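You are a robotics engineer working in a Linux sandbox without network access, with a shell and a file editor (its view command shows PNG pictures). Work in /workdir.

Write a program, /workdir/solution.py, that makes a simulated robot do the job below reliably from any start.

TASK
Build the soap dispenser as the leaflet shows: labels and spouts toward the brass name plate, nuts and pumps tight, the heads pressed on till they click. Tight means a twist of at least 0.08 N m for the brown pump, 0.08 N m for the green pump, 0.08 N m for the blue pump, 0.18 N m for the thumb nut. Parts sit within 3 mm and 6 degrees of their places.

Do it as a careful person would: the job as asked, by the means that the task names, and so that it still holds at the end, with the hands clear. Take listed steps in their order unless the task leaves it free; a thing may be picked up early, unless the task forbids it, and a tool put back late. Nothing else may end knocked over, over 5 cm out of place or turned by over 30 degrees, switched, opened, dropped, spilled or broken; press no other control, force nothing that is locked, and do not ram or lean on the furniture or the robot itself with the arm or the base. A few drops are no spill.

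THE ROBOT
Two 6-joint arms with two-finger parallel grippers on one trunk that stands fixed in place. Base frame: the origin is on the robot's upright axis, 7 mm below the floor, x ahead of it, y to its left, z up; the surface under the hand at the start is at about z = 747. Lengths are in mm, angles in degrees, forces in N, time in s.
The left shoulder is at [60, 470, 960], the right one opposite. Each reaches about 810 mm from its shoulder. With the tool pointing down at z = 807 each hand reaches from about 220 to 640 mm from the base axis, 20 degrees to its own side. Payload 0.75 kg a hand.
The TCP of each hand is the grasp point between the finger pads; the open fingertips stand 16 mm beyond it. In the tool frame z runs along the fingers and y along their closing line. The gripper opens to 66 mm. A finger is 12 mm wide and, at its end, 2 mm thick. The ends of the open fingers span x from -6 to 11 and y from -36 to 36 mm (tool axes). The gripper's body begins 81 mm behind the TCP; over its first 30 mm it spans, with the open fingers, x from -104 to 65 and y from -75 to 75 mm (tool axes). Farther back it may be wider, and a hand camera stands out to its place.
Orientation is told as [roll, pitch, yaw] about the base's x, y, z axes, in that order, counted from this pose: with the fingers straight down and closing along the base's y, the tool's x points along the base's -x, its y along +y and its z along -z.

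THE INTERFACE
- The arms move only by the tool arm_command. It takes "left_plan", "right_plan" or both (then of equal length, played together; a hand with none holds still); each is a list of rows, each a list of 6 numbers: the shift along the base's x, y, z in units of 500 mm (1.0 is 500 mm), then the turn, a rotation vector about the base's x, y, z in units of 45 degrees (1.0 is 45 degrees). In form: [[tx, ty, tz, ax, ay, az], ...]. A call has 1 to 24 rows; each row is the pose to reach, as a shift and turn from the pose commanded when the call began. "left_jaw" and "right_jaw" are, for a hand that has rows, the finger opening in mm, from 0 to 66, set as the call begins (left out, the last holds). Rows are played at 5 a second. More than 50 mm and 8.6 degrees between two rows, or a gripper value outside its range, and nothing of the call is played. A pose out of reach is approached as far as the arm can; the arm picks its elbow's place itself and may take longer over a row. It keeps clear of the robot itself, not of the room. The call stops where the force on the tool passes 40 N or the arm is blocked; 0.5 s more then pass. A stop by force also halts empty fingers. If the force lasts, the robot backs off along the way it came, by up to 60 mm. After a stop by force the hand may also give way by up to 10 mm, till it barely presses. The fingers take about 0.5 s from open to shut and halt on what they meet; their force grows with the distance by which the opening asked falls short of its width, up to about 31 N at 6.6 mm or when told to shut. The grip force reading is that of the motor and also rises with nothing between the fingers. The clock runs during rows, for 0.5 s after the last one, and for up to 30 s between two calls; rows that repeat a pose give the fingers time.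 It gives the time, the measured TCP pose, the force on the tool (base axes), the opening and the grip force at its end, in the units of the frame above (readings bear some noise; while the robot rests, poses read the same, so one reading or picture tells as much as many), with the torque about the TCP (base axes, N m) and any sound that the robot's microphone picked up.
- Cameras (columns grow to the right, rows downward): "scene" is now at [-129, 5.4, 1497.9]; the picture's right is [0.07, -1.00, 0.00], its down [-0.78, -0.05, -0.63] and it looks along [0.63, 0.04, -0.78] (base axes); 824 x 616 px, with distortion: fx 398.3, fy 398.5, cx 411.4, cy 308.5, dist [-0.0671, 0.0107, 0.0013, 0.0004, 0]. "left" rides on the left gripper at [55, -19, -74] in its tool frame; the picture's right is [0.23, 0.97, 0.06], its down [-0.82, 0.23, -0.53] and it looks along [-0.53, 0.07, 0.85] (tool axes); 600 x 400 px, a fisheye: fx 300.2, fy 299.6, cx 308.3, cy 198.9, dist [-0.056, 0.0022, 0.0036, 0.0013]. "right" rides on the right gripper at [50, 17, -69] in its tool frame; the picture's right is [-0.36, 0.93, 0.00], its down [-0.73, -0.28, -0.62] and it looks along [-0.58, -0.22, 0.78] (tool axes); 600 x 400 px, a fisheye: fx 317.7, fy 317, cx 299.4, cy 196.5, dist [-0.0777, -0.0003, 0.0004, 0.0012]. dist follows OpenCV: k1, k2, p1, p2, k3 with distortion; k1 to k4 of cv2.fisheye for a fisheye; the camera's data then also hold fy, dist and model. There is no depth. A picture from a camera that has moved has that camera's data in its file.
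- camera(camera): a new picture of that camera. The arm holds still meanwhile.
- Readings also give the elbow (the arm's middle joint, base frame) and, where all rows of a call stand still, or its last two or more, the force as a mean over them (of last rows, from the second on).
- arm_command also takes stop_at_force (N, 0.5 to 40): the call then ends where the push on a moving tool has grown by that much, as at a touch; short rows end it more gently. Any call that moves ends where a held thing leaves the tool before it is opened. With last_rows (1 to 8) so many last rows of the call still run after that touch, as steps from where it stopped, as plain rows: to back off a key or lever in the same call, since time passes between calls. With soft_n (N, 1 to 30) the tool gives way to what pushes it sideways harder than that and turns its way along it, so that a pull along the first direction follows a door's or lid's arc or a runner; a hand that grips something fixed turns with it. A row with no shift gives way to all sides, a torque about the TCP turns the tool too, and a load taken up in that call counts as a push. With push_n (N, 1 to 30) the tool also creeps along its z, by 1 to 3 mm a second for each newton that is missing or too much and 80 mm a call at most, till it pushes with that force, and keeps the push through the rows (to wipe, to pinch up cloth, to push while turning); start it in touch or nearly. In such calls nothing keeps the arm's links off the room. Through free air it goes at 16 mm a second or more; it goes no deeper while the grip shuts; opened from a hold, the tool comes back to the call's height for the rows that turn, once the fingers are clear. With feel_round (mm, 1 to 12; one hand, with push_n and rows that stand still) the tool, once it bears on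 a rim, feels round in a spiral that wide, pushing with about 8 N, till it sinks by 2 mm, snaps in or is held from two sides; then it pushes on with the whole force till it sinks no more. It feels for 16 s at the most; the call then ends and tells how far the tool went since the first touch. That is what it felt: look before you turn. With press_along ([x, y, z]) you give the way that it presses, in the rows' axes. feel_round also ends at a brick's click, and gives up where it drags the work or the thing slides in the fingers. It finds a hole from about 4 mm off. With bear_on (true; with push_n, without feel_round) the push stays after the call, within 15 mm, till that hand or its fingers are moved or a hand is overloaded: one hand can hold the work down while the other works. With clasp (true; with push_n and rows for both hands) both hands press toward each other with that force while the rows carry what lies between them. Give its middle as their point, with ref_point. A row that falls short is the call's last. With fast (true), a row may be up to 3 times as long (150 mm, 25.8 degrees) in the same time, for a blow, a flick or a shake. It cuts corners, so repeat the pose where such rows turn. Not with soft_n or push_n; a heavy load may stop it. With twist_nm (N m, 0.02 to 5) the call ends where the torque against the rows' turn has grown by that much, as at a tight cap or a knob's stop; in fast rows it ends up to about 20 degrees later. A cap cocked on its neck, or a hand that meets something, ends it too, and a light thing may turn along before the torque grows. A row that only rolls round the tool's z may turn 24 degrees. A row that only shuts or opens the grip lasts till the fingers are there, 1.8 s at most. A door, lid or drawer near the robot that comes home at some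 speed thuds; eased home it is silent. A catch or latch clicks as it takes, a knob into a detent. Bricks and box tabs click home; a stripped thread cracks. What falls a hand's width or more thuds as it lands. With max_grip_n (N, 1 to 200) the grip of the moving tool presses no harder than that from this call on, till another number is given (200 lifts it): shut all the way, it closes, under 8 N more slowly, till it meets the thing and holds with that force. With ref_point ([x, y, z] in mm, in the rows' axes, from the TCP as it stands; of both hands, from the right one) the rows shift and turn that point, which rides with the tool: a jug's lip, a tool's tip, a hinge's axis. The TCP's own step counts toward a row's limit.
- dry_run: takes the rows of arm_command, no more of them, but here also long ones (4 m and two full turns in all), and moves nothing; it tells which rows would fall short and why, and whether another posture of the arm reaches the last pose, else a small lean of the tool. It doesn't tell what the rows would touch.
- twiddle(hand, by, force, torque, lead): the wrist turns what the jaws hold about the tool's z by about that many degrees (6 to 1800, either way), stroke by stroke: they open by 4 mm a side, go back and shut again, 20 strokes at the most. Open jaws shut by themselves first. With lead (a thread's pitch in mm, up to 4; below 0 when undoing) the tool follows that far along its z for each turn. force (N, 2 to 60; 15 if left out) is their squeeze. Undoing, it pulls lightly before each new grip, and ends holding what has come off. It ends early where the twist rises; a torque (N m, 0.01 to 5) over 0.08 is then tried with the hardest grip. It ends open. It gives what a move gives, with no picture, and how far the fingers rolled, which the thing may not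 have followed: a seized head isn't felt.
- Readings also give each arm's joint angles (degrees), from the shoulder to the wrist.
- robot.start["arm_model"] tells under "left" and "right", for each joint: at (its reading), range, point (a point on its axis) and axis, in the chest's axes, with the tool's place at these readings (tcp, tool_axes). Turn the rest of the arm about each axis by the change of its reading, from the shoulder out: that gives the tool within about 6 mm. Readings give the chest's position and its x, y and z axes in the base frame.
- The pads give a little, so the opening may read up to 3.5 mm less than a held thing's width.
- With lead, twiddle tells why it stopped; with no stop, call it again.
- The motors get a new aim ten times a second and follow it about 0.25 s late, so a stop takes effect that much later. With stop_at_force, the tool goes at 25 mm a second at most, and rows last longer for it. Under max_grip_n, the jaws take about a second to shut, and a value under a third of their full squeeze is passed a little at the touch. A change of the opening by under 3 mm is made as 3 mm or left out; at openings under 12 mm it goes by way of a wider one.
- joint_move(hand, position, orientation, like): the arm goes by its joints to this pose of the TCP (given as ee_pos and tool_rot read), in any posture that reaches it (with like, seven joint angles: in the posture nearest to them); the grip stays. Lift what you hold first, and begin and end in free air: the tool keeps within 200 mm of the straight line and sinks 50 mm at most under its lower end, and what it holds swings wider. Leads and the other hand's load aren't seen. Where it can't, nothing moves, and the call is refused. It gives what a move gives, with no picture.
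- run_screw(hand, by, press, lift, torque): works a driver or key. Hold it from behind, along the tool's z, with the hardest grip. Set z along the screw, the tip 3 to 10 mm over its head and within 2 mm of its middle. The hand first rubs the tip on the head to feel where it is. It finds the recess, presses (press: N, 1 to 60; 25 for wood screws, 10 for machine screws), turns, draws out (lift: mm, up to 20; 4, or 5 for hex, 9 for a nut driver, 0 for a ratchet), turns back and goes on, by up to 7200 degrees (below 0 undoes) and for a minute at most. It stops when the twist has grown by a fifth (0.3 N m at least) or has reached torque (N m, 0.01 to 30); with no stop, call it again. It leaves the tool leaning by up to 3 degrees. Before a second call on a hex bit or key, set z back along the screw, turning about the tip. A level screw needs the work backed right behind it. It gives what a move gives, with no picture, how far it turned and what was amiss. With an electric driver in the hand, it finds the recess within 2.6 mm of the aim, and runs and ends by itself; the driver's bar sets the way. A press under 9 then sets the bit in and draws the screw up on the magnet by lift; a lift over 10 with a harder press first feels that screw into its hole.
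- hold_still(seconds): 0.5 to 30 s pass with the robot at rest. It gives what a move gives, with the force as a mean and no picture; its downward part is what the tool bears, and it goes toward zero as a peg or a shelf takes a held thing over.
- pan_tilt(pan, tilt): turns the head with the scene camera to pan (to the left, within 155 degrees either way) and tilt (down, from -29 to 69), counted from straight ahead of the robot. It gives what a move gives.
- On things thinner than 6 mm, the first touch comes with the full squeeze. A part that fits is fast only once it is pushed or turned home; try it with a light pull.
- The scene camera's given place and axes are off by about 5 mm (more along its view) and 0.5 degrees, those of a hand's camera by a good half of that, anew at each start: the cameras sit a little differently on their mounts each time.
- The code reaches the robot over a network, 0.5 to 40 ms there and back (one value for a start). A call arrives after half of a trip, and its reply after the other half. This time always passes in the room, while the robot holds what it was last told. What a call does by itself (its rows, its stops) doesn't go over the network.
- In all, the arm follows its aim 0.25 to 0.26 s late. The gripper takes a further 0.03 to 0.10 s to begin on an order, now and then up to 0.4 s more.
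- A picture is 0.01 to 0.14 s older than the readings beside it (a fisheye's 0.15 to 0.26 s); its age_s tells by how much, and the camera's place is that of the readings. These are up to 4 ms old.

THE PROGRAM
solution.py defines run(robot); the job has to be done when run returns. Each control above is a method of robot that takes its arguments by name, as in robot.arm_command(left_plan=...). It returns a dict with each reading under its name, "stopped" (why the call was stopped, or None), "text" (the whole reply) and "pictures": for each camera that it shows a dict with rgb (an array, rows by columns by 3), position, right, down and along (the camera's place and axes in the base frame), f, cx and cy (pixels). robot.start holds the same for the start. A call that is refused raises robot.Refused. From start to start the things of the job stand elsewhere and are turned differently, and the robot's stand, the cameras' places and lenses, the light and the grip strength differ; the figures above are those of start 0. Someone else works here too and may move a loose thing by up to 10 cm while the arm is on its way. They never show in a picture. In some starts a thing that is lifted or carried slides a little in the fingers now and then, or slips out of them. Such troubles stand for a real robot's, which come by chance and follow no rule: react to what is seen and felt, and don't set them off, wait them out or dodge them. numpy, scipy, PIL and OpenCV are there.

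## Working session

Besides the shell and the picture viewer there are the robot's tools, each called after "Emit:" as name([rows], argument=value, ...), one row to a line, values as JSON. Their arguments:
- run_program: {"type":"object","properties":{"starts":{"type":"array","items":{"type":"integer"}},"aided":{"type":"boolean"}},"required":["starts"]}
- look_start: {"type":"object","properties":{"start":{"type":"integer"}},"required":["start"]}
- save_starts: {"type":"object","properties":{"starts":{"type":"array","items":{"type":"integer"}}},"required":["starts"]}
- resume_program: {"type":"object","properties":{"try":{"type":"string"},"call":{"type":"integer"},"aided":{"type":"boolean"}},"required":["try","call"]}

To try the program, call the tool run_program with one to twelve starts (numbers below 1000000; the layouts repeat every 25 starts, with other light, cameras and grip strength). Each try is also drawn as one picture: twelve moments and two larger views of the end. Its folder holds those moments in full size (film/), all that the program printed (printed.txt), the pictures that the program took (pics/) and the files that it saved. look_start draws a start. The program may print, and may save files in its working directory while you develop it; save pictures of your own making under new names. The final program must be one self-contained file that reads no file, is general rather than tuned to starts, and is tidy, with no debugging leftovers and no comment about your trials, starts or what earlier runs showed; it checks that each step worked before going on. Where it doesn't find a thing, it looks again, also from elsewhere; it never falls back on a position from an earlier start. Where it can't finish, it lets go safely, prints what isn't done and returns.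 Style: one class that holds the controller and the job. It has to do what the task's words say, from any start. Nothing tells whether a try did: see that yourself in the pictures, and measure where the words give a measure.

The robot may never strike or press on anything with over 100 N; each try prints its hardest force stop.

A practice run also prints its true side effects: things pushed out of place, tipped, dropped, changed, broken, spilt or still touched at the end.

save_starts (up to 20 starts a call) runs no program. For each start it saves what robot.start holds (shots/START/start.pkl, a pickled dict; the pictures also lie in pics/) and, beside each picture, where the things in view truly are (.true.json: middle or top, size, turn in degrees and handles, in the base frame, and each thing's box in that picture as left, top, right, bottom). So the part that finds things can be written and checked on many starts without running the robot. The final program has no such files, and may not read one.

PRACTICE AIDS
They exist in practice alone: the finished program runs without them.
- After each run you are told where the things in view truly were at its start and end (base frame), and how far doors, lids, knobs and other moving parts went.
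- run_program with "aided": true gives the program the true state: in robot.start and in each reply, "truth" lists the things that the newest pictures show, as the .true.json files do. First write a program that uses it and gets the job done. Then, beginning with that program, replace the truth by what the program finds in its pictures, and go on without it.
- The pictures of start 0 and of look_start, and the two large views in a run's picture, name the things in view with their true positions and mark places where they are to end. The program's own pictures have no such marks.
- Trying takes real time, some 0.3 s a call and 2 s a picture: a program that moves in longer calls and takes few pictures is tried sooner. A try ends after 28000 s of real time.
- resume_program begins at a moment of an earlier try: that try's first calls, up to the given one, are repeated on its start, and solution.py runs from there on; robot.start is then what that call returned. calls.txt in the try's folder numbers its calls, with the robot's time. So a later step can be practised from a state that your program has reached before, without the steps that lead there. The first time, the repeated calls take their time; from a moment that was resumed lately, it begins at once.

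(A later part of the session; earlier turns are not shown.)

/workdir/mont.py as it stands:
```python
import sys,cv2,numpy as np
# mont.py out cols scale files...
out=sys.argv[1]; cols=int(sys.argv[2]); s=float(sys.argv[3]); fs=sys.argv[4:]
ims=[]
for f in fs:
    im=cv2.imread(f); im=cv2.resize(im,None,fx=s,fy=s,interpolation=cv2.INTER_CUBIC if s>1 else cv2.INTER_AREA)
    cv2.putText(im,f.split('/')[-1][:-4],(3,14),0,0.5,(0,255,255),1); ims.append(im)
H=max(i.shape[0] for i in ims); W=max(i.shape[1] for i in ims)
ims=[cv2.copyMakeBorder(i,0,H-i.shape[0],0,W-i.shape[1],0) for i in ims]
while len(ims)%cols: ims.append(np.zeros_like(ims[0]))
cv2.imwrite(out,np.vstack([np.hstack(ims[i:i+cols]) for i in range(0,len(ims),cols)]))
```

Emit:
run_program(starts=[240,242,245,246,247,248,249,250], aided=true)

```text
start 240: the program ran to its end; ended at 2366 s after 1448 calls; force stops 0; side effects: none; picture: runs/063_start240/film.png
truly, at the start (base frame, mm): dispenser base middle [521.0, -6.0, 801.0], turned 39.0 degrees; brown bottle middle [509.0, 308.0, 801.0], turned 26.0 degrees; green bottle middle [558.0, 166.0, 801.0], turned -127.0 degrees; blue bottle middle [624.0, 336.0, 801.0], turned -12.0 degrees; lock bar middle [331.0, 279.0, 757.0], turned -41.0 degrees; brown pump middle [609.0, -171.0, 756.0], turned -33.0 degrees; brown pump head middle [463.0, -314.0, 750.0], turned 38.0 degrees; green pump middle [406.0, -449.0, 756.0], turned -105.0 degrees; green pump head middle [377.0, -200.0, 750.0], turned 152.0 degrees; blue pump middle [648.0, -439.0, 755.0], turned -79.0 degrees; blue pump head middle [367.0, -350.0, 750.0], turned 72.0 degrees; thumb nut middle [585.0, -471.0, 748.0], turned -152.0 degrees; thumb nut middle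 [305.0, 84.0, 748.0], turned 147.0 degrees; bar rest middle [334.0, 274.0, 747.0], turned -60.0 degrees; pump stand middle [611.0, -294.0, 795.0], turned -70.0 degrees
truly, at the end (base frame, mm): dispenser base middle [369.0, 58.0, 801.0], turned 33.0 degrees; brown bottle middle [318.0, 24.0, 813.0], turned 31.0 degrees; green bottle middle [369.0, 58.0, 813.0], turned 31.0 degrees; blue bottle middle [421.0, 93.0, 813.0], turned 31.0 degrees; lock bar middle [369.0, 59.0, 850.0], turned 33.0 degrees; brown pump middle [318.0, 24.0, 829.0], turned -37.0 degrees; brown pump head middle [324.0, 15.0, 896.0], turned 35.0 degrees; green pump middle [369.0, 58.0, 829.0], turned -45.0 degrees; green pump head middle [376.0, 49.0, 896.0], turned 34.0 degrees; blue pump middle [421.0, 93.0, 829.0], turned -149.0 degrees; blue pump head middle [427.0, 83.0, 896.0], turned 33.0 degrees; thumb nut middle [466.0, 123.0, 861.0], turned -97.0 degrees; thumb nut middle [273.0, -6.0, 861.0], turned 80.0 degrees; bar rest middle [334.0, 274.0, 747.0], turned -60.0 degrees

start 242: the program ran to its end; ended at 1868 s after 1052 calls; force stops 0; side effects: none; picture: runs/063_start242/film.png
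truly, at the start (base frame, mm): dispenser base middle [380.0, -64.0, 800.0], turned -95.0 degrees; brown bottle middle [300.0, 396.0, 800.0], turned 17.0 degrees; green bottle middle [379.0, 119.0, 800.0], turned 50.0 degrees; blue bottle middle [395.0, 282.0, 800.0], turned -97.0 degrees; lock bar middle [263.0, 206.0, 756.0], turned -93.0 degrees; brown pump middle [286.0, -55.0, 755.0], turned -143.0 degrees; brown pump head middle [265.0, 18.0, 749.0], turned -175.0 degrees; green pump middle [310.0, -314.0, 755.0], turned -73.0 degrees; green pump head middle [472.0, -493.0, 749.0], turned 56.0 degrees; blue pump middle [497.0, -169.0, 755.0], turned 78.0 degrees; blue pump head middle [272.0, -189.0, 749.0], turned -154.0 degrees; thumb nut middle [205.0, -163.0, 747.0], turned 162.0 degrees; thumb nut middle [301.0, -395.0, 747.0], turned 6.0 degrees; bar rest middle [265.0, 205.0, 746.0], turned -81.0 degrees; pump stand middle [503.0, -335.0, 794.0], turned -77.0 degrees
truly, at the end (base frame, mm): dispenser base middle [348.0, -74.0, 800.0], turned -78.0 degrees; brown bottle middle [335.0, -14.0, 812.0], turned -78.0 degrees; green bottle middle [348.0, -74.0, 812.0], turned -77.0 degrees; blue bottle middle [361.0, -134.0, 812.0], turned -80.0 degrees; lock bar middle [348.0, -74.0, 850.0], turned 102.0 degrees; brown pump middle [335.0, -14.0, 829.0], turned 16.0 degrees; brown pump head middle [323.0, -16.0, 895.0], turned -78.0 degrees; green pump middle [348.0, -74.0, 829.0], turned -156.0 degrees; green pump head middle [336.0, -77.0, 895.0], turned -78.0 degrees; blue pump middle [361.0, -134.0, 829.0], turned -35.0 degrees; blue pump head middle [350.0, -137.0, 895.0], turned -78.0 degrees; thumb nut middle [372.0, -187.0, 861.0], turned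 3.0 degrees; thumb nut middle [324.0, 40.0, 861.0], turned -27.0 degrees; pump stand middle [503.0, -335.0, 794.0], turned -77.0 degrees; bar rest middle [265.0, 205.0, 746.0], turned -81.0 degrees

start 245: the program ran to its end; ended at 1899 s after 1018 calls; force stops 0; side effects: none; picture: runs/063_start245/film.png
truly, at the start (base frame, mm): dispenser base middle [418.0, 103.0, 798.0], turned -60.0 degrees; brown bottle middle [489.0, 168.0, 799.0], turned 39.0 degrees; green bottle middle [427.0, 406.0, 799.0], turned -28.0 degrees; blue bottle middle [242.0, 230.0, 799.0], turned -81.0 degrees; lock bar middle [281.0, 435.0, 755.0], turned 80.0 degrees; brown pump middle [385.0, -144.0, 754.0], turned -42.0 degrees; brown pump head middle [560.0, 142.0, 748.0], turned -148.0 degrees; green pump middle [516.0, -281.0, 754.0], turned -71.0 degrees; green pump head middle [272.0, 84.0, 748.0], turned -56.0 degrees; blue pump middle [382.0, -64.0, 754.0], turned 9.0 degrees; blue pump head middle [339.0, 20.0, 748.0], turned -171.0 degrees; thumb nut middle [469.0, -112.0, 746.0], turned 34.0 degrees; thumb nut middle [564.0, 68.0, 746.0], turned 155.0 degrees; bar rest middle [281.0, 441.0, 745.0], turned -110.0 degrees; leaflet middle [755.0, 264.0, 870.0], turned -79.0 degrees; pump stand middle [616.0, -109.0, 793.0], turned -80.0 degrees
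truly, at the end (base frame, mm): dispenser base middle [352.0, 168.0, 798.0], turned -77.0 degrees; brown bottle middle [339.0, 228.0, 811.0], turned -79.0 degrees; green bottle middle [353.0, 168.0, 811.0], turned -78.0 degrees; blue bottle middle [365.0, 108.0, 811.0], turned -79.0 degrees; lock bar middle [353.0, 167.0, 848.0], turned -77.0 degrees; brown pump middle [339.0, 228.0, 827.0], turned 20.0 degrees; brown pump head middle [327.0, 226.0, 894.0], turned -78.0 degrees; green pump middle [353.0, 168.0, 827.0], turned -147.0 degrees; green pump head middle [341.0, 166.0, 894.0], turned -77.0 degrees; blue pump middle [365.0, 108.0, 827.0], turned 11.0 degrees; blue pump head middle [354.0, 105.0, 894.0], turned -78.0 degrees; thumb nut middle [378.0, 55.0, 859.0], turned -24.0 degrees; thumb nut middle [327.0, 281.0, 859.0], turned -79.0 degrees; bar rest middle [281.0, 441.0, 745.0], turned -110.0 degrees

start 246: the program ran to its end; ended at 1723 s after 896 calls; force stops 0; side effects: ds stand was pushed out of place; ds head brown is still touched; picture: runs/063_start246/film.png
truly, at the start (base frame, mm): dispenser base middle [482.0, 9.0, 806.0], turned -89.0 degrees; brown bottle middle [527.0, 200.0, 806.0], turned 123.0 degrees; green bottle middle [552.0, 434.0, 806.0], turned -133.0 degrees; blue bottle middle [284.0, 245.0, 806.0], turned 137.0 degrees; lock bar middle [415.0, 311.0, 762.0], turned -98.0 degrees; brown pump middle [668.0, -30.0, 761.0], turned 73.0 degrees; brown pump head middle [505.0, -253.0, 755.0], turned -93.0 degrees; green pump middle [411.0, -202.0, 761.0], turned 155.0 degrees; green pump head middle [407.0, -335.0, 755.0], turned -140.0 degrees; blue pump middle [344.0, -255.0, 761.0],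 turned -33.0 degrees; blue pump head middle [705.0, -386.0, 755.0], turned 138.0 degrees; thumb nut middle [533.0, -351.0, 753.0], turned 170.0 degrees; thumb nut middle [481.0, -364.0, 753.0], turned -119.0 degrees; bar rest middle [410.0, 314.0, 752.0], turned -102.0 degrees; pump stand middle [628.0, -230.0, 800.0], turned -57.0 degrees
truly, at the end (base frame, mm): dispenser base middle [344.0, -5.0, 806.0], turned -82.0 degrees; brown bottle middle [335.0, 57.0, 818.0], turned -85.0 degrees; green bottle middle [344.0, -5.0, 818.0], turned -85.0 degrees; blue bottle middle [352.0, -66.0, 818.0], turned -85.0 degrees; lock bar middle [343.0, -5.0, 856.0], turned -82.0 degrees; brown pump middle [335.0, 57.0, 835.0], turned -170.0 degrees; brown pump head middle [338.0, 60.0, 962.0], turned -62.0 degrees; green pump middle [344.0, -5.0, 835.0], turned -175.0 degrees; green pump head middle [407.0, -335.0, 755.0], turned -140.0 degrees; blue pump middle [352.0, -66.0, 835.0], turned -85.0 degrees; blue pump head middle [705.0, -386.0, 755.0], turned 138.0 degrees; thumb nut middle [328.0, 110.0, 867.0], turned 155.0 degrees; thumb nut middle [360.0, -119.0, 867.0], turned -124.0 degrees; bar rest middle [410.0, 314.0, 752.0], turned -102.0 degrees

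start 247: the program ran to its end; ended at 2314 s after 1291 calls; force stops 0; side effects: none; picture: runs/063_start247/film.png
truly, at the start (base frame, mm): dispenser base middle [533.0, 43.0, 802.0], turned -166.0 degrees; brown bottle middle [524.0, 378.0, 803.0], turned 29.0 degrees; green bottle middle [617.0, 163.0, 803.0], turned 170.0 degrees; blue bottle middle [555.0, 248.0, 803.0], turned -63.0 degrees; lock bar middle [320.0, 221.0, 759.0], turned -91.0 degrees; brown pump middle [703.0, -267.0, 758.0], turned -150.0 degrees; brown pump head middle [357.0, -75.0, 752.0], turned -163.0 degrees; green pump middle [570.0, -91.0, 758.0], turned -107.0 degrees; green pump head middle [657.0, 231.0, 752.0], turned -9.0 degrees; blue pump middle [372.0, -173.0, 758.0], turned -177.0 degrees; blue pump head middle [519.0, -363.0, 752.0], turned -37.0 degrees; thumb nut middle [529.0, -260.0, 750.0], turned 75.0 degrees; thumb nut middle [478.0, 232.0, 750.0], turned 116.0 degrees; bar rest middle [315.0, 221.0, 749.0], turned -83.0 degrees; pump stand middle [602.0, -161.0, 797.0], turned -36.0 degrees
truly, at the end (base frame, mm): dispenser base middle [416.0, 87.0, 802.0], turned -136.0 degrees; brown bottle middle [461.0, 130.0, 815.0], turned -137.0 degrees; green bottle middle [416.0, 87.0, 815.0], turned -138.0 degrees; blue bottle middle [372.0, 44.0, 815.0], turned -138.0 degrees; lock bar middle [415.0, 87.0, 852.0], turned 44.0 degrees; brown pump middle [461.0, 130.0, 831.0], turned -98.0 degrees; brown pump head middle [453.0, 139.0, 898.0], turned -135.0 degrees; green pump middle [416.0, 87.0, 831.0], turned -82.0 degrees; green pump head middle [408.0, 96.0, 898.0], turned -135.0 degrees; blue pump middle [372.0, 44.0, 831.0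], turned -62.0 degrees; blue pump head middle [364.0, 52.0, 898.0], turned -136.0 degrees; thumb nut middle [333.0, 6.0, 863.0], turned 90.0 degrees; thumb nut middle [500.0, 168.0, 863.0], turned 118.0 degrees; bar rest middle [315.0, 221.0, 749.0], turned -83.0 degrees

start 248: the program ran to its end; ended at 2070 s after 1275 calls; force stops 0; side effects: none; picture: runs/063_start248/film.png
truly, at the start (base frame, mm): dispenser base middle [538.0, 32.0, 801.0], turned -96.0 degrees; brown bottle middle [572.0, 293.0, 801.0], turned -148.0 degrees; green bottle middle [686.0, 559.0, 801.0], turned -113.0 degrees; blue bottle middle [604.0, 409.0, 801.0], turned 25.0 degrees; lock bar middle [430.0, 260.0, 757.0], turned 80.0 degrees; brown pump middle [571.0, -392.0, 756.0], turned -75.0 degrees; brown pump head middle [449.0, -92.0, 750.0], turned -57.0 degrees; green pump middle [630.0, -5.0, 756.0], turned 61.0 degrees; green pump head middle [444.0, -6.0, 750.0], turned -141.0 degrees; blue pump middle [329.0, -311.0, 756.0], turned -73.0 degrees; blue pump head middle [358.0, -97.0, 750.0], turned 26.0 degrees; thumb nut middle [498.0, -266.0, 748.0], turned -72.0 degrees; thumb nut middle [348.0, -219.0, 748.0], turned -72.0 degrees; bar rest middle [435.0, 262.0, 747.0], turned -98.0 degrees
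truly, at the end (base frame, mm): dispenser base middle [347.0, -53.0, 801.0], turned -96.0 degrees; brown bottle middle [353.0, 9.0, 813.0], turned -97.0 degrees; green bottle middle [347.0, -53.0, 813.0], turned -98.0 degrees; blue bottle middle [340.0, -115.0, 813.0], turned -97.0 degrees; lock bar middle [348.0, -52.0, 851.0], turned 84.0 degrees; brown pump middle [353.0, 9.0, 830.0], turned 165.0 degrees; brown pump head middle [341.0, 10.0, 896.0], turned -96.0 degrees; green pump middle [347.0, -53.0, 830.0], turned 166.0 degrees; green pump head middle [335.0, -52.0, 896.0], turned -95.0 degrees; blue pump middle [340.0, -115.0, 830.0], turned -150.0 degrees; blue pump head middle [328.0, -114.0, 896.0], turned -96.0 degrees; thumb nut middle [359.0, 62.0, 862.0], turned 6.0 degrees; thumb nut middle [335.0, -168.0, 862.0], turned 102.0 degrees; bar rest middle [435.0, 262.0, 747.0], turned -98.0 degrees

start 249: the program ran to its end; ended at 2339 s after 1136 calls; force stops 0; side effects: none; picture: runs/063_start249/film.png
truly, at the start (base frame, mm): dispenser base middle [405.0, -22.0, 795.0], turned -154.0 degrees; brown bottle middle [561.0, 62.0, 796.0], turned -148.0 degrees; green bottle middle [573.0, 343.0, 796.0], turned 140.0 degrees; blue bottle middle [661.0, 163.0, 796.0], turned 174.0 degrees; lock bar middle [408.0, 216.0, 752.0], turned -65.0 degrees; brown pump middle [260.0, -245.0, 751.0], turned 91.0 degrees; brown pump head middle [401.0, -115.0, 745.0], turned 114.0 degrees; green pump middle [545.0, -371.0, 750.0], turned 71.0 degrees; green pump head middle [345.0, -470.0, 745.0], turned -1.0 degrees; blue pump middle [272.0, -355.0, 751.0], turned 152.0 degrees; blue pump head middle [452.0, -419.0, 745.0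], turned 25.0 degrees; thumb nut middle [327.0, 163.0, 743.0], turned -53.0 degrees; thumb nut middle [406.0, -297.0, 743.0], turned 47.0 degrees; pump stand middle [569.0, -314.0, 790.0], turned -91.0 degrees; bar rest middle [412.0, 216.0, 742.0], turned -82.0 degrees
truly, at the end (base frame, mm): dispenser base middle [340.0, -26.0, 795.0], turned -133.0 degrees; brown bottle middle [383.0, 19.0, 808.0], turned -135.0 degrees; green bottle middle [340.0, -26.0, 808.0], turned -135.0 degrees; blue bottle middle [298.0, -71.0, 808.0], turned -135.0 degrees; lock bar middle [339.0, -26.0, 845.0], turned -134.0 degrees; brown pump middle [383.0, 19.0, 824.0], turned -40.0 degrees; brown pump head middle [374.0, 28.0, 891.0], turned -134.0 degrees; green pump middle [340.0, -26.0, 824.0], turned -40.0 degrees; green pump head middle [332.0, -18.0, 891.0], turned -133.0 degrees; blue pump middle [298.0, -71.0, 824.0], turned 146.0 degrees; blue pump head middle [289.0, -63.0, 891.0], turned -132.0 degrees; thumb nut middle [420.0, 59.0, 856.0], turned -125.0 degrees; thumb nut middle [260.0, -110.0, 856.0], turned 65.0 degrees

start 250: the program ran to its end; ended at 2387 s after 1122 calls; force stops 0; side effects: none; picture: runs/063_start250/film.png
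truly, at the start (base frame, mm): dispenser base middle [348.0, 108.0, 808.0], turned -5.0 degrees; brown bottle middle [416.0, 459.0, 808.0], turned 147.0 degrees; green bottle middle [421.0, 290.0, 808.0], turned -147.0 degrees; blue bottle middle [572.0, 447.0, 808.0], turned -36.0 degrees; lock bar middle [282.0, 335.0, 764.0], turned 100.0 degrees; brown pump middle [465.0, -197.0, 763.0], turned -68.0 degrees; brown pump head middle [305.0, -47.0, 757.0], turned -154.0 degrees; green pump middle [419.0, -451.0, 763.0], turned -59.0 degrees; green pump head middle [502.0, -111.0, 757.0], turned 89.0 degrees; blue pump middle [446.0, 5.0, 763.0], turned -32.0 degrees; blue pump head middle [374.0, -153.0, 757.0], turned -75.0 degrees; thumb nut middle [256.0, -209.0, 755.0], turned -4.0 degrees; thumb nut middle [597.0, -96.0, 755.0], turned -38.0 degrees; bar rest middle [283.0, 332.0, 754.0], turned -79.0 degrees; pump stand middle [561.0, -245.0, 802.0], turned -70.0 degrees; leaflet middle [654.0, 156.0, 879.0], turned -82.0 degrees
truly, at the end (base frame, mm): dispenser base middle [348.0, 109.0, 808.0], turned -4.0 degrees; brown bottle middle [286.0, 113.0, 820.0], turned -6.0 degrees; green bottle middle [348.0, 109.0, 820.0], turned -6.0 degrees; blue bottle middle [409.0, 104.0, 820.0], turned -5.0 degrees; lock bar middle [347.0, 109.0, 857.0], turned 176.0 degrees; brown pump middle [286.0, 113.0, 836.0], turned -85.0 degrees; brown pump head middle [285.0, 102.0, 903.0], turned -4.0 degrees; green pump middle [348.0, 109.0, 836.0], turned -105.0 degrees; green pump head middle [347.0, 97.0, 903.0], turned -4.0 degrees; blue pump middle [409.0, 104.0, 836.0], turned -22.0 degrees; blue pump head middle [409.0, 93.0, 903.0], turned -2.0 degrees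; thumb nut middle [232.0, 117.0, 868.0], turned 139.0 degrees; thumb nut middle [464.0, 101.0, 868.0], turned 115.0 degrees; bar rest middle [283.0, 332.0, 754.0], turned -79.0 degrees
```

```bash
cd /workdir; for s in 240 242 245 246 247 248 249 250; do echo == $s; grep -h "PLAN\|TRICK\|Trouble\|TROUBLE\|VERDICT\|VOTES\|^calls\|Error" runs/063_start$s/dev.txt | cut -c1-170; done; tail -22 runs/063_start246/dev.txt | cut -c1-200; grep "  vote" runs/063_start242/dev.txt
```

```text
== 240
[0] PLAN 240 True
[81] VOTES brown bottle False True [  666.65     0.       0.   -1254.68]
[118] VOTES brown bottle True True [1040.65    0.      0.      0.  ]
[118] VOTES green bottle False True [ 1190.13 -7624.6   -238.2      0.  ]
[156] VOTES green bottle True True [1103.52    0.      0.      0.  ]
[156] VOTES blue bottle False True [ 1734.61     0.       0.   -1371.22]
[197] VOTES blue bottle True True [1150.85    0.      0.      0.  ]
Trouble: the right hand can't reach its goal
[978] TROUBLE line < glide < settle < line_up < mount < install < install
Trouble: the right hand can't reach its goal
[1006] TROUBLE line < glide < settle < line_up < mount < install < install
Trouble: the right hand can't reach its goal
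[1047] TROUBLE line < glide < settle < line_up < mount < install < install
Trouble: the right hand can't reach its goal
[1078] TROUBLE line < glide < settle < line_up < mount < install < install
Trouble: the right hand can't reach its goal
[1123] TROUBLE line < glide < settle < line_up < mount < install < install
Trouble: the right hand can't reach its goal
[1149] TROUBLE line < glide < settle < line_up < mount < install < install
Trouble: the right hand can't reach its goal
[1212] TROUBLE line < glide < settle < line_up < mount < install < install
Trouble: the right hand can't reach its goal
[1260] TROUBLE line < glide < settle < line_up < mount < install < install
Trouble: the right hand can't reach its goal
[1292] TROUBLE line < glide < settle < line_up < mount < install < install
Trouble: the right hand can't reach its goal
[1337] TROUBLE line < glide < settle < line_up < mount < install < install
Trouble: the right hand can't reach its goal
[1364] TROUBLE line < glide < settle < line_up < mount < install < install
[1448] VERDICT 12 done worst [1.29 2.51] 
calls 1448 real 3287 sim 2363.8 cpu 454
== 242
[0] PLAN 242 True
Trouble: the brown head isn't where it was
[70] TROUBLE confirm < grasp < pick < pick < relay < set_aside < clear_way < place_base
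[147] VOTES brown bottle False True [1009.78 -797.14    0.   -930.9 ]
[176] VOTES brown bottle True True [944.44   0.     0.     0.  ]
[181] VOTES green bottle False True [  717.59     0.   -1045.19 -2531.14]
[217] VOTES green bottle True True [877.92   0.     0.     0.  ]
[217] VOTES blue bottle False True [  960.67 -3969.26 -1534.52     0.  ]
[239] VOTES blue bottle False True [  960.67 -3969.26 -1534.52     0.  ]
[283] VOTES blue bottle True True [889.11   0.     0.     0.  ]
Trouble: the right arm was stopped: stopped in row 3 (right hand): the held thing left the tool; the commanded pose is now the measured one
[333] TROUBLE swing < glide < pick < pick < fetch < mount < install < install
[1052] VERDICT 12 done worst [1.52 1.74] 
calls 1052 real 2724 sim 1865.9 cpu 421
== 245
[0] PLAN 245 False
[66] VOTES brown bottle False True [  863.76     0.    -204.65 -3351.67]
[101] VOTES brown bottle True True [777.92   0.     0.     0.  ]
[101] VOTES green bottle False True [1332.1   -32.85    0.     -5.33]
[101] TRICK label green bottle 180
[139] VOTES green bottle True True [ 683.9     0.   -939.18 -764.52]
Trouble: the green bottle doesn't sit in its place
[141] TROUBLE install < install
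[144] VOTES green bottle True True [2316.55 -221.53 -939.18 -764.52]
[192] VOTES green bottle True True [972.43   0.     0.     0.  ]
[192] VOTES blue bottle False True [  787.66 -2013.51 -1036.43     0.  ]
[223] VOTES blue bottle True True [945.1   0.    0.    0. ]
[592] TRICK base -45.5
[1018] VERDICT 12 done worst [1.75 1.68] 
calls 1018 real 2984 sim 1895.0 cpu 554
== 246
[0] PLAN 246 False
[72] VOTES brown bottle False True [  461.59 -1447.25 -1138.13  -114.03]
Trouble: the brown bottle isn't where it was
[79] TROUBLE confirm < grasp < pick < pick < fetch < mount < install < install
[83] VOTES brown bottle False True [  461.59 -1447.25 -1138.13  -114.03]
[112] VOTES brown bottle True True [893.15   0.     0.     0.  ]
[115] VOTES green bottle False True [ 905.53 -915.22  -37.27    0.  ]
[147] VOTES green bottle True True [1029.23    0.      0.      0.  ]
[147] VOTES blue bottle False True [ 1356.88    -0.16  -980.34 -3222.34]
[147] TRICK label blue bottle 90
[190] VOTES blue bottle True True [   0.   -970.4  -339.16 -473.93]
Trouble: the blue bottle doesn't sit in its place
[193] TROUBLE install < install
[201] VOTES blue bottle True True [  344.23 -2100.74  -339.16 -1055.91]
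[227] VOTES blue bottle False True [  344.23 -2816.53  -657.26 -1055.91]
[256] VOTES blue bottle True True [871.33   0.     0.     0.  ]
[661] TRICK base -64.6
Trouble: the brown head has slid in the fingers
[873] TROUBLE check_hold < line_up < mount < install < install
Trouble: the brown head can't be put down
[876] TROUBLE put_down < recover
Trouble: the brown head can't be put down
[878] TROUBLE put_down < recover
Trouble: the brown head can't be put down
[880] TROUBLE put_down < recover
Trouble: the brown head can't be put down
[882] TROUBLE put_down < recover
Trouble: the brown head can't be put down
[884] TROUBLE put_down < recover
Trouble: the brown head can't be put down
[886] TROUBLE put_down < recover
Trouble: the brown head can't be put down
[888] TROUBLE put_down < recover
Trouble: the brown head can't be put down
[890] TROUBLE put_down < recover
Trouble: the brown head can't be put down
[892] TROUBLE put_down < recover
Trouble: the brown head can't be put down
[894] TROUBLE put_down < recover
Trouble: the brown head can't be put down
    raise RuntimeError(f"the {thing.name} can't be put down")
RuntimeError: the brown head can't be put down
AssertionError
calls 896 real 2610 sim 1722.8 cpu 480
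== 247
[0] PLAN 247 False
[243] VOTES brown bottle False True [ 1191.92     0.       0.   -2722.9 ]
[243] TRICK label brown bottle 270
[294] VOTES brown bottle True True [ 658.43    0.      0.   -794.32]
Trouble: the brown bottle doesn't sit in its place
[296] TROUBLE install < install
[299] VOTES brown bottle True True [ 2088.55     0.       0.   -1226.52]
[342] VOTES brown bottle True True [1138.53    0.      0.    -22.79]
[342] VOTES green bottle False True [ 1218.41 -5693.24 -1980.29     0.  ]
[376] VOTES green bottle True True [850.03   0.     0.     0.  ]
[376] VOTES blue bottle False True [ 7867.37 -1683.99     0.   -1890.2 ]
[418] VOTES blue bottle True True [ 806.74    0.      0.   -120.22]
Trouble: the right hand can't reach its goal
[728] TROUBLE line < glide < line_up < mount < install < install
[837] TRICK base -51.2
[1291] VERDICT 12 done worst [1.65 2.36] 
calls 1291 real 3308 sim 2311.8 cpu 608
== 248
[0] PLAN 248 False
Trouble: the right hand has come down on something
[150] TROUBLE swing < glide < settle < relay < set_aside < clear_way < place_base
Trouble: the right hand has come down on something
[156] TROUBLE swing < glide < settle < relay < put_down < recover
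Trouble: the right hand has come down on something
[163] TROUBLE swing < glide < settle < relay < put_down < recover
[243] VOTES brown bottle False True [731.84   0.     0.     0.  ]
[280] VOTES brown bottle True True [908.2   0.    0.    0. ]
[283] VOTES green bottle False True [731.76 -52.97   0.     0.  ]
[283] TRICK label green bottle 270
[313] VOTES green bottle False True [30000.       0.     -17.42     0.  ]
[363] VOTES green bottle True True [ 741.06    0.      0.   -760.97]
Trouble: the green bottle doesn't sit in its place
[365] TROUBLE install < install
[368] VOTES green bottle True True [ 1429.63     0.       0.   -1006.41]
[390] VOTES green bottle False True [ 1429.63     0.       0.   -1006.41]
[421] VOTES green bottle True True [1058.13    0.      0.      0.  ]
[421] VOTES blue bottle False True [  331.97     0.   -1366.48 -1200.22]
[446] VOTES blue bottle False True [  397.31     0.   -1366.48 -1200.22]
[481] VOTES blue bottle True True [792.27   0.     0.     0.  ]
Trouble: the lock bar has slid in the fingers
[539] TROUBLE check_hold < line_up < mount < install < install
[912] TRICK base -30.2
[1275] VERDICT 12 done worst [1.44 2.03] 
calls 1275 real 2951 sim 2068.0 cpu 415
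== 249
[0] PLAN 249 False
[87] VOTES brown bottle False True [ 1040.58 -2463.57     0.       0.  ]
[111] VOTES brown bottle False True [ 1127.94 -2463.57     0.       0.  ]
[138] VOTES brown bottle True True [826.95   0.     0.     0.  ]
[140] VOTES green bottle False True [  305.34  -132.49 -2699.85   -22.89]
[176] VOTES green bottle True True [836.46   0.     0.     0.  ]
[176] VOTES blue bottle False True [  925.23 -7430.61  -376.24     0.  ]
[176] TRICK label blue bottle 270
[201] VOTES blue bottle False True [30000.     0.     0.     0.]
[252] VOTES blue bottle True True [ 709.48    0.      0.   -625.08]
Trouble: the blue bottle doesn't sit in its place
[254] TROUBLE install < install
[257] VOTES blue bottle True True [  766.26     0.       0.   -1401.94]
[284] VOTES blue bottle False True [ 1391.6   -225.06     0.   -1401.94]
[312] VOTES blue bottle True True [740.61   0.     0.     0.  ]
[709] TRICK base -49.5
[1136] VERDICT 12 done worst [2.01 2.19] 
calls 1136 real 3868 sim 2332.1 cpu 929
== 250
[0] PLAN 250 False
[112] VOTES brown bottle False True [ 573.04 -326.42 -603.87  -31.42]
[147] VOTES brown bottle True True [966.42   0.     0.     0.  ]
[151] VOTES green bottle False True [ 1011.24 -2104.96  -552.78     0.  ]
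[151] TRICK label green bottle 270
[198] VOTES green bottle True True [ 478.97    0.    -84.72 -915.94]
Trouble: the green bottle doesn't sit in its place
[200] TROUBLE install < install
[203] VOTES green bottle True True [1498.69 -356.99  -84.72 -915.94]
[224] VOTES green bottle False True [1498.69 -356.99  -84.72 -915.94]
[258] VOTES green bottle True True [915.21   0.     0.     0.  ]
[258] VOTES blue bottle False True [ 8007.04     0.       0.   -1162.28]
[301] VOTES blue bottle True True [938.47   0.     0.     0.  ]
[662] TRICK base -52.1
[1122] VERDICT 12 done worst [1.98 2.15] 
calls 1122 real 3786 sim 2379.9 cpu 849
Traceback (most recent call last):
  File "solution.py", line 2563, in run
    experiment(d)
    ~~~~~~~~~~^^^
  File "solution.py", line 2602, in experiment
    d.build()
    ~~~~~~~^^
  File "solution.py", line 2449, in build
    self.assemble()
    ~~~~~~~~~~~~~^^
  File "solution.py", line 2442, in assemble
    self.attempt(self.recover)
    ~~~~~~~~~~~~^^^^^^^^^^^^^^
  File "solution.py", line 2431, in attempt
    self.note("trouble")
    ~~~~~~~~~^^^^^^^^^^^
  File "solution.py", line 2513, in note
    s.troubles = getattr(s, 'troubles', 0) + 1; assert s.troubles < LIMITS[0] and s.reading['t'] < LIMITS[1]
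                                                       ^^^^^^^^^^^^^^^^^^^^^^^^^^^^^^^^^^^^^^^^^^^^^^^^^^^^^
AssertionError
[896] checkpoint crash
calls 896 real 2610 sim 1722.8 cpu 480
[5]   vote [   4.71    0.      0.   -145.55]
[14]   vote [   4.71    0.      0.   -581.52]
[19]   vote [ 183.86    0.      0.   -861.1 ]
[26]   vote [ 357.38    0.      0.   -930.9 ]
[33]   vote [ 465.46    0.      0.   -930.9 ]
[40]   vote [ 606.6    0.     0.  -930.9]
[63]   vote [ 733.98    0.      0.   -930.9 ]
[100]   vote [1009.78    0.      0.   -930.9 ]
[120]   vote [1009.78 -410.72    0.   -930.9 ]
[129]   vote [1009.78 -797.14    0.   -930.9 ]
[176]   vote [944.44   0.     0.     0.  ]
```

```bash
cd /workdir && ./lg 063_start246 845 878 | grep -v "seek" | cut -c1-190; grep -n "def put_down" -B18 -A18 src/70_handling.py; sed -n 148,190p src/70_handling.py; echo; ./lg 063_start240 955 1010 | grep -v "seek" | cut -c1-170; grep "\] move" runs/063_start240/dev.txt | tail -18
```

```text
[848] arm_command stopped: stopped in row 8 (right hand): the torque grew by the amount asked
[848] stroke 2.0 -64.3 True [-0.23 -0.06 2.01 0.19 0.05 -3.85] 30.4
[854] twists [ 0 -16 20 43 32 183 244] -57.0
[857] right lf:86 base:71 bar:77 rB:46 gB:74 bB:81 rP:67 gP:63 bP:76 2N:75
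[857] seated blue pump [-0.62 -0.36 0.82 0.2 0.05 -3.86] 75 76
[857] truly [-0.32 0.13 0.92 0. -0. ]
[857] BEGIN brown head t 1585.6
[857] checkpoint rH
[857] move brown head right 1.5 [331.55 58.52 891.69] 25 18.2 [ 0. 0. 70.]
[860] right rH:64 gH:51
[863] right rH:57 gH:14
[865] gripped brown head 23.5 [ 0.72 -0.71 -0.7 -0.06 0.02 0.1 ]
[869] right rH:73
[871] slid brown head 94.5
[871] jump brown head [856.81 -0.47 -0.1 -6.94 -26.59 83.46 -15.8 ]
[871] right base:55 bar:26 rB:81 gB:86 rH:63 2N:75
[873] right lf:47 base:33 bar:45 rB:10 gB:71 rP:35 rH:46
[873] stray [ 5. -10.18 -9.8 88.35 14.29 16.69]
Trouble: the brown head has slid in the fingers
[873] TROUBLE check_hold < line_up < mount < install < install
[873] checkpoint trouble873
[876] right lf:54 base:68 bar:69 rP:70 gP:52 rH:42
Trouble: the brown head can't be put down
[876] TROUBLE put_down < recover
[876] checkpoint trouble876
[878] right bar:66 rP:71 gP:46 rH:33
Trouble: the brown head can't be put down
[878] TROUBLE put_down < recover
[878] checkpoint trouble878
290-                return self.relay(thing, move)
291-            elif attempt == 1 and len(waiting) < 2:
292-                self.make_room(thing, *waiting)
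293-            elif move := attempt > 5 and self.plan_tug(thing):
294-                return self.pull(thing, move)
295-        thing.trust = GOOD_FIT
296-        raise RuntimeError(f"the {thing.name} can't be moved")
297-
298-    def make_room(self, thing, *waiting):
299-        """Clears the other parts off a spot that a thing could go to, and go on from."""
300-        others, emptied = without(self.loose_parts(), (thing, *waiting)), copy(self)
301-        emptied.things = without(self.things, others)
302-        move = emptied.plan_relay(thing, thing.rests[:1], waiting)
303-        for other in others if move and move.sequel else ():
304-            if self.distance(other, placed(thing.shape.solids, move.goal)) < 45:
305-                arrived = altered(thing, pose=move.goal, mounted=False)
306-                self.set_aside(other, thing, arrived, *waiting)
307-
308:    def put_down(self, thing):
309-        """Frees a hand of its load, in the best stance that it can."""
310-        for rests in self.stances(thing):
311-            for height in HOVER * np.arange(5 if thing is self.bar else 3):
312-                if move := self.plan_relay(thing, shift(Z * height) @ rests, ()):
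313-                    return self.relay(thing, move)
314-                thing.upset = 1
315-        raise RuntimeError(f"the {thing.name} can't be put down")
316-
317-    def loose_parts(self):
318-        return [part for part in self.parts if not (part.mounted or part.hand or part is self.bar)]
319-
320-    def distance(self, thing, solids):
321-        return clearance(solids, hull(thing, self.pose(thing))[:, :3]).min()
322-
323-    def blocker(self, thing, waiting):
324-        """The neighbour that keeps the hands off a thing, if any. The stand is the last resort."""
325-        cost = min(self.access(thing, self.obstacles(thing)), 15)
326-        movable = self.loose_parts() + [self.stand] * int(cost + 2 * self.mishaps > 9)
    def plan_righting(self, thing, keep_off):
        """A move that brings a fallen thing a quarter turn nearer to upright."""
        rests = shift(Z * HOVER) @ thing.rests[thing.rests[:, 2, 2] > thing.pose[2, 2] + 0.5]
        return len(rests) and self.plan(thing, self.free_spots(thing, rests, keep_off)[0],
                                        thing.grips)

    def plan_relay(self, thing, rests, waiting):
        """A move to a free spot away from the waiting things; if possible, one to go on from."""
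        keep_off = self.reserved + [self.solids(other, 40) for other in waiting]
        spots, costs = self.free_spots(thing, rests, keep_off)
        costs += length(spots[:, :3, 3] - self.pose(thing)[:3, 3]) / 500
        costs += self.random.uniform(0, 0.5, len(costs))
        onward = self.onward(thing, spots, self.site) if thing.fitting else 0 * costs[None]
        astray, moves = 12 + length(spots[:, :2, 3] - (330, 0)) / 40, []
        for _ in range(8):
            move = self.plan(thing, spots, thing.grips, costs + np.minimum(onward.min(0), astray),
                             keep_off=keep_off)
            if not move:
                break
            arrived = altered(thing, pose=self.landing(thing, move.goal), hand=None, mounted=False)
            move.sequel = self.plan_mount(arrived) or self.plan_righting(arrived, keep_off)
            if move.sequel:
                return move
            moves.append(move)
            spacing = length(spots[:, :3, 3] - move.goal[:3, 3])
            costs += 2 * (spacing < 50)
            onward[onward[:, spacing < 1].min(1).argmin()] += 2
        return moves[self.random.integers(len(moves))] if moves else None

    def plan_tug(self, thing):
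        """A drag of a badly placed part into the open and toward an arm."""
        steps = np.concatenate([circle(24) * size for size in (35, 80)])
        tracks = shift(np.linspace(0 * steps, steps, 8, axis=1)) @ thing.pose
        points = carry(tracks, hull(thing, ROOM)[:, :3])
        room = np.minimum(clearance(self.obstacles(thing)[1:], points),
                          -clearance(self.table_edge(), points)).min(-1)
        span = np.min([length(points[:, -1].mean(1) - arm.shoulder[:3, 3]) for arm in self.arms], 0)
        costs = abs(span - 480) / 25 + 8 * np.exp(-room[:, -1] / 30)
        free = room.min(-1) > np.minimum(room[:, 0] - 1, 8)
        return self.plan(thing, tracks[free, -1], pinches(thing), costs[free])

    # Picking up and putting down


[956] push 12 [2.7, -3.8, 13.0] [371.97 53.97 925.39]
[957] push 16 [-1.2, 0.6, 15.5] [371.86 54.38 924.89]
[958] push 20 [-0.5, 1.0, 17.4] [371.64 54.89 924.5 ]
[959] heard: snap
[959] push 24 [2.1, -3.2, 20.6] [371.32 55. 920.88]
[963] left lf:74 base:65 st:63 bar:68 rB:64 gB:79 bB:67 rP:73 gP:74 bP:65 rH:66 gH:67 1N:77 2N:76
[963] seated green head [-0.27 0.31 0.96 0.19 0.02 0.22] 67 68
[963] truly [0.62 0.43 0. 0. 0.45]
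[963] BEGIN blue head t 1531.2
[963] checkpoint bH
[963] move blue head right 7.3 [421.33 91.89 884.57] 25 35.4 [ 0. 0. 70.]
[967] right bH:75
[969] right bH:75
[971] gripped blue head 23.6 [ 0.33 -0.6 -0.42 0.17 -0.2 -0.27]
[975] jump blue head [145.36 -1.14 1.04 1.19 1.6 2.77 -10.41]
[975] right bH:85
[978] slid blue head 2.1
[978] right base:73 bar:76 gB:81 bP:80 bH:85 2N:81
Trouble: the right hand can't reach its goal
[978] TROUBLE line < glide < settle < line_up < mount < install < install
[978] checkpoint trouble978
[981] right base:72 bar:81 bH:82 2N:78
[983] right base:49 rB:71 bH:86 1N:46
[992] right base:52 rB:75 bH:78
[992] move blue head right 7.7 [421.15 92.19 884.65] 25 36.0 [ 0. 0. 70.]
[994] right base:49 bar:43 rB:70 gB:67 rP:61 bH:77 1N:59
[996] right base:52 rB:75 bH:79
[1000] gripped blue head 23.6 [-0.49 -0.72 -0.63 0.09 -0.25 0.15]
[1004] jump blue head [81.29 0.02 0.19 1.06 2.21 0.38 -7.68]
[1004] right base:46 bar:40 rB:66 gB:70 rP:64 bH:85 1N:56
[1006] right base:75 bar:79 gB:69 bH:82 2N:84
Trouble: the right hand can't reach its goal
[1006] TROUBLE line < glide < settle < line_up < mount < install < install
[1006] checkpoint trouble1006
[1008] right base:76 bar:77 gB:75 bH:81 2N:82
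[1010] odd lock bar 45
[1010] odd lock bar 26
[1010] odd brown pump 27
[1010] right base:40 bar:69 rB:65 gB:50 rP:61 bH:84
[538] move brown pump right 3.5 [317.44  23.22 858.3 ] 32 41.0 [ 0.  0. 70.]
[638] move green pump right 3.1 [368.54  57.96 858.36] 32 40.0 [ 0.  0. 70.]
[745] move blue pump right 5.1 [420.84  91.55 858.42] 32 28.2 [ 0.  0. 70.]
[847] move brown head right 0.9 [318.16  23.01 884.61] 25 0.1 [ 0.  0. 70.]
[901] move green head right 1.3 [368.68  58.6  884.57] 25 17.8 [ 0.  0. 70.]
[963] move blue head right 7.3 [421.33  91.89 884.57] 25 35.4 [ 0.  0. 70.]
[992] move blue head right 7.7 [421.15  92.19 884.65] 25 36.0 [ 0.  0. 70.]
[1026] move blue head right 8.7 [420.69  92.28 884.62] 25 36.0 [ 0.  0. 70.]
[1062] move blue head right 9.9 [421.29  92.01 884.6 ] 25 36.0 [ 0.  0. 70.]
[1101] move blue head right 7.1 [422.3   92.31 884.52] 25 39.7 [ 0.  0. 70.]
[1137] move blue head right 11.6 [421.84  92.55 884.54] 25 36.0 [ 0.  0. 70.]
[1172] move blue head right 9.9 [ 425.   -300.    738.32] 25 0.1 [ 0.  0. 70.]
[1199] move blue head right 8.4 [422.2   92.03 884.44] 25 36.0 [ 0.  0. 70.]
[1242] move blue head right 10.9 [421.39  92.33 884.34] 25 36.0 [ 0.  0. 70.]
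[1276] move blue head right 12.8 [421.53  92.68 884.36] 25 36.0 [ 0.  0. 70.]
[1316] move blue head right 7.4 [421.46  93.2  884.34] 25 36.0 [ 0.  0. 70.]
[1350] move blue head right 7.7 [420.93  92.77 884.4 ] 25 36.0 [ 0.  0. 70.]
[1383] move blue head right 7.4 [420.93  92.55 884.42] 25 36.0 [ 0.  0. 70.]
```

```bash
cd /workdir && export OMP_NUM_THREADS=1; O=runs/063_start246/o; python mont.py v/a.png 2 0.75 $O/0869.jpg $O/0871.jpg $O/0873.jpg $O/0878.jpg; sed -n 1,120p src/70_handling.py
```

```text
    # Planning moves

    def table_edge(self):
        """The outline of the bare table that has been seen, as an upright solid."""
        bare = np.uint8(self.bare > 0.3).reshape(len(set(self.cells[:, 0])), -1)
        bare = cv2.morphologyEx(bare, cv2.MORPH_OPEN, np.ones((5, 5)), borderValue=0)
        return np.insert(ConvexHull(self.cells[bare.ravel() > 0, :2]).equations, 2, 0, 1)[None]

    def effort(self, arm, tools):
        tilt = slant(-tools[..., :3, 2])
        return strain(self.solve(arm, tools)) + np.where(tilt > 76, np.inf, (tilt / 50) ** 2)

    def takings(self, arm, thing, grips, others):
        """Grips on a thing where the hand fits in, and their costs: the easiest and some more."""
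        tools = self.pose(thing) @ np.array([grip.pose for grip in grips])
        costs = self.effort(arm, tools) + [grip.cost for grip in grips]
        jaws = np.array([grip.jaw for grip in grips]) * np.isfinite(costs)
        solids = np.r_[others, self.solids(thing)]
        for jaw in set(jaws) - {0}:
            room = self.room(arm, self.solve(arm, tools[jaws == jaw]), hand_balls(jaw), solids)
            costs[jaws == jaw] += np.where(room < 0, np.inf, np.exp(-abs(room)))
        costs += self.random.uniform(0, 0.2 + self.mishaps, len(grips))
        usable = np.argsort(costs)[:np.isfinite(costs).sum()]
        usable = np.r_[usable[:40], self.random.permutation(usable[40:])[:40]]
        return [grips[index] for index in usable], costs[usable]

    def access(self, thing, others):
        """The cost of the easiest way to take a thing from among these solids."""
        best = np.inf
        for arm in self.arms:
            for grip, cost in zip(*self.takings(arm, thing, thing.grips, others)):
                way = cost + 1.5 < best and self.way(arm, thing, thing.pose, grip, others, 0)
                best = min(best, cost + way.risk) if way else best
        return best

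    def way(self, arm, thing, pose, grip, others, rise):
        """The shifts that lead out from a grip on a thing at this pose, and their risk.

        With a rise, the thing is in the dispenser and the way leads that far straight up.
        """
        tool, balls = pose @ grip.pose, hand_balls(grip.jaw)
        solids = others if thing.hand else np.r_[others, placed(thing.shape.solids, pose)]
        if self.room(arm, self.solve(arm, tool[None]), balls, solids)[0] < 0:
            return None
        flat = [unit(axis * (1, 1, 0)) for axis in (-tool[:3, 2], pose[:3, 2], -pose[:3, 2])]
        direct = [70 * Z, -80 * tool[:3, 2]] + [130 * pose[:3, 2]] * int(0.2 < pose[2, 2] < 0.98)
        outs, ways = direct + [size * axis for size in (70, 150) for axis in flat], []
        for rank, out in enumerate([rise * Z] if rise else outs):
            shifts = np.outer((0, 0.12, 0.3, 0.5, 0.75, 1), out)
            if rank >= len(direct):
                shifts = shifts[[0, 1, 2, 3, 5, 5]] + np.outer((0, 12, 12, 12, 12, 60), Z)
            path = self.solve(arm, shift(shifts) @ tool)
            if headroom(path).min() < 0:
                continue
            room = self.room(arm, path, balls, solids[1:])
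            if not rise:
                track = refined(np.r_[shifts, shifts[-1:] + 45 * Z], 4)
                load = clearance(others[1:], hull(thing, pose)[:, :3] + track[:, None]).min(-1)
                load -= np.minimum(np.where(length(track) < 20, -3, 3), load[0] - 2)
                room = np.minimum(room, load[1:].reshape(-1, 4).min(-1))
            if room.min() > 0 and room[-1] > 4:
                ways.append(Record(shifts=shifts, risk=rank / 5 + 3 * np.exp(-room / 3).max()))
                if room.min() > 4:
                    break
        return min(ways, key=lambda way: way.risk, default=None)

    def plan(self, thing, goals, grips, costs=0, rise=0, keep_off=()):
        """The easiest move of a thing to one of the goals: an arm, a grip and both ways."""
        others, moves = self.obstacles(thing), []
        crowded = np.concatenate([others, *keep_off])
        for arm in [thing.hand] if thing.hand else self.arms:
            if thing.hand:
                usable = [altered(arm.grip, pose=invert(thing.pose))]
                taking, ways_in = 0, {0: Record(risk=0)}
            else:
                (usable, taking), ways_in = self.takings(arm, thing, grips, others), {}
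            poses = np.reshape([grip.pose for grip in usable], (-1, 4, 4))
            totals = (taking + self.effort(arm, goals[:, None] @ poses)
                      + np.reshape(costs, (-1, 1)) + 0.2 * arm.parked)
            trials = np.zeros(len(goals))
            for row, column in zip(*np.unravel_index(np.argsort(totals, None), totals.shape)):
                total, grip = totals[row, column], usable[column]
                lowest = min((move.cost for move in moves), default=np.inf)
                if trials.sum() > 200 or total + 0.3 >= lowest:
                    break
                if trials[row] > 3 + 400 / len(goals):
                    continue
                if column not in ways_in:
                    ways_in[column] = self.way(arm, thing, self.pose(thing), grip, others,
                                               thing.mounted and thing.fitting.rise)
                way_in = ways_in[column]
                way_out = way_in and self.way(arm, thing, goals[row], grip, crowded, rise)
                trials[row] += 20 if way_out else bool(way_in)
                if way_out:
                    moves.append(Record(arm=arm, grip=grip, goal=goals[row], way_in=way_in,
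                                        way_out=way_out, cost=total + way_in.risk + way_out.risk))
        return min(moves, key=lambda move: move.cost, default=None)

    def seats(self, thing):
        """The poses on the base where a part may go and no other one is."""
        taken = [other.seat[:3, 3] for other in without(self.parts, [thing]) if other.mounted]
        return np.concatenate([shift(place) @ thing.fitting.spins for place in thing.places
                               if all(length(spot - place) > 5 for spot in taken)])

    def free_spots(self, thing, rests, keep_off):
        """Resting poses on bare table, and their costs for being near other things or the edge."""
        cells = self.cells[(self.bare > 0.3) & (self.cells[:, 0] < 620)
                           & (abs(self.cells[:, 1]) < 580)]
        spots = (self.table.pose @ shift(self.random.choice(cells, 2500))
                 @ turn(Z, self.random.uniform(0, 360, 2500)) @ self.random.choice(rests, 2500))
        points = carry(spots, hull(thing, ROOM)[:, :3])
        margin = -clearance(self.table_edge(), points).max(-1) - (45 if thing.round else 30)
        solids = np.concatenate([self.obstacles(thing)[1:], placed(STAND_PLACE, self.home),
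                                 *self.bar_rest, *keep_off])
        shadows = points * (1, 1, 0) + carry(self.table.pose, 6 * Z)
        room = np.minimum(clearance(solids, shadows), clearance(solids, points)).min(-1)
        fine = (room > 20 - 1.5 * self.mishaps) & (margin > -3 * self.mishaps)
        return spots[fine], 3 * np.exp(-room[fine] / 30) + 4 * np.exp(-margin[fine] / 30)
```

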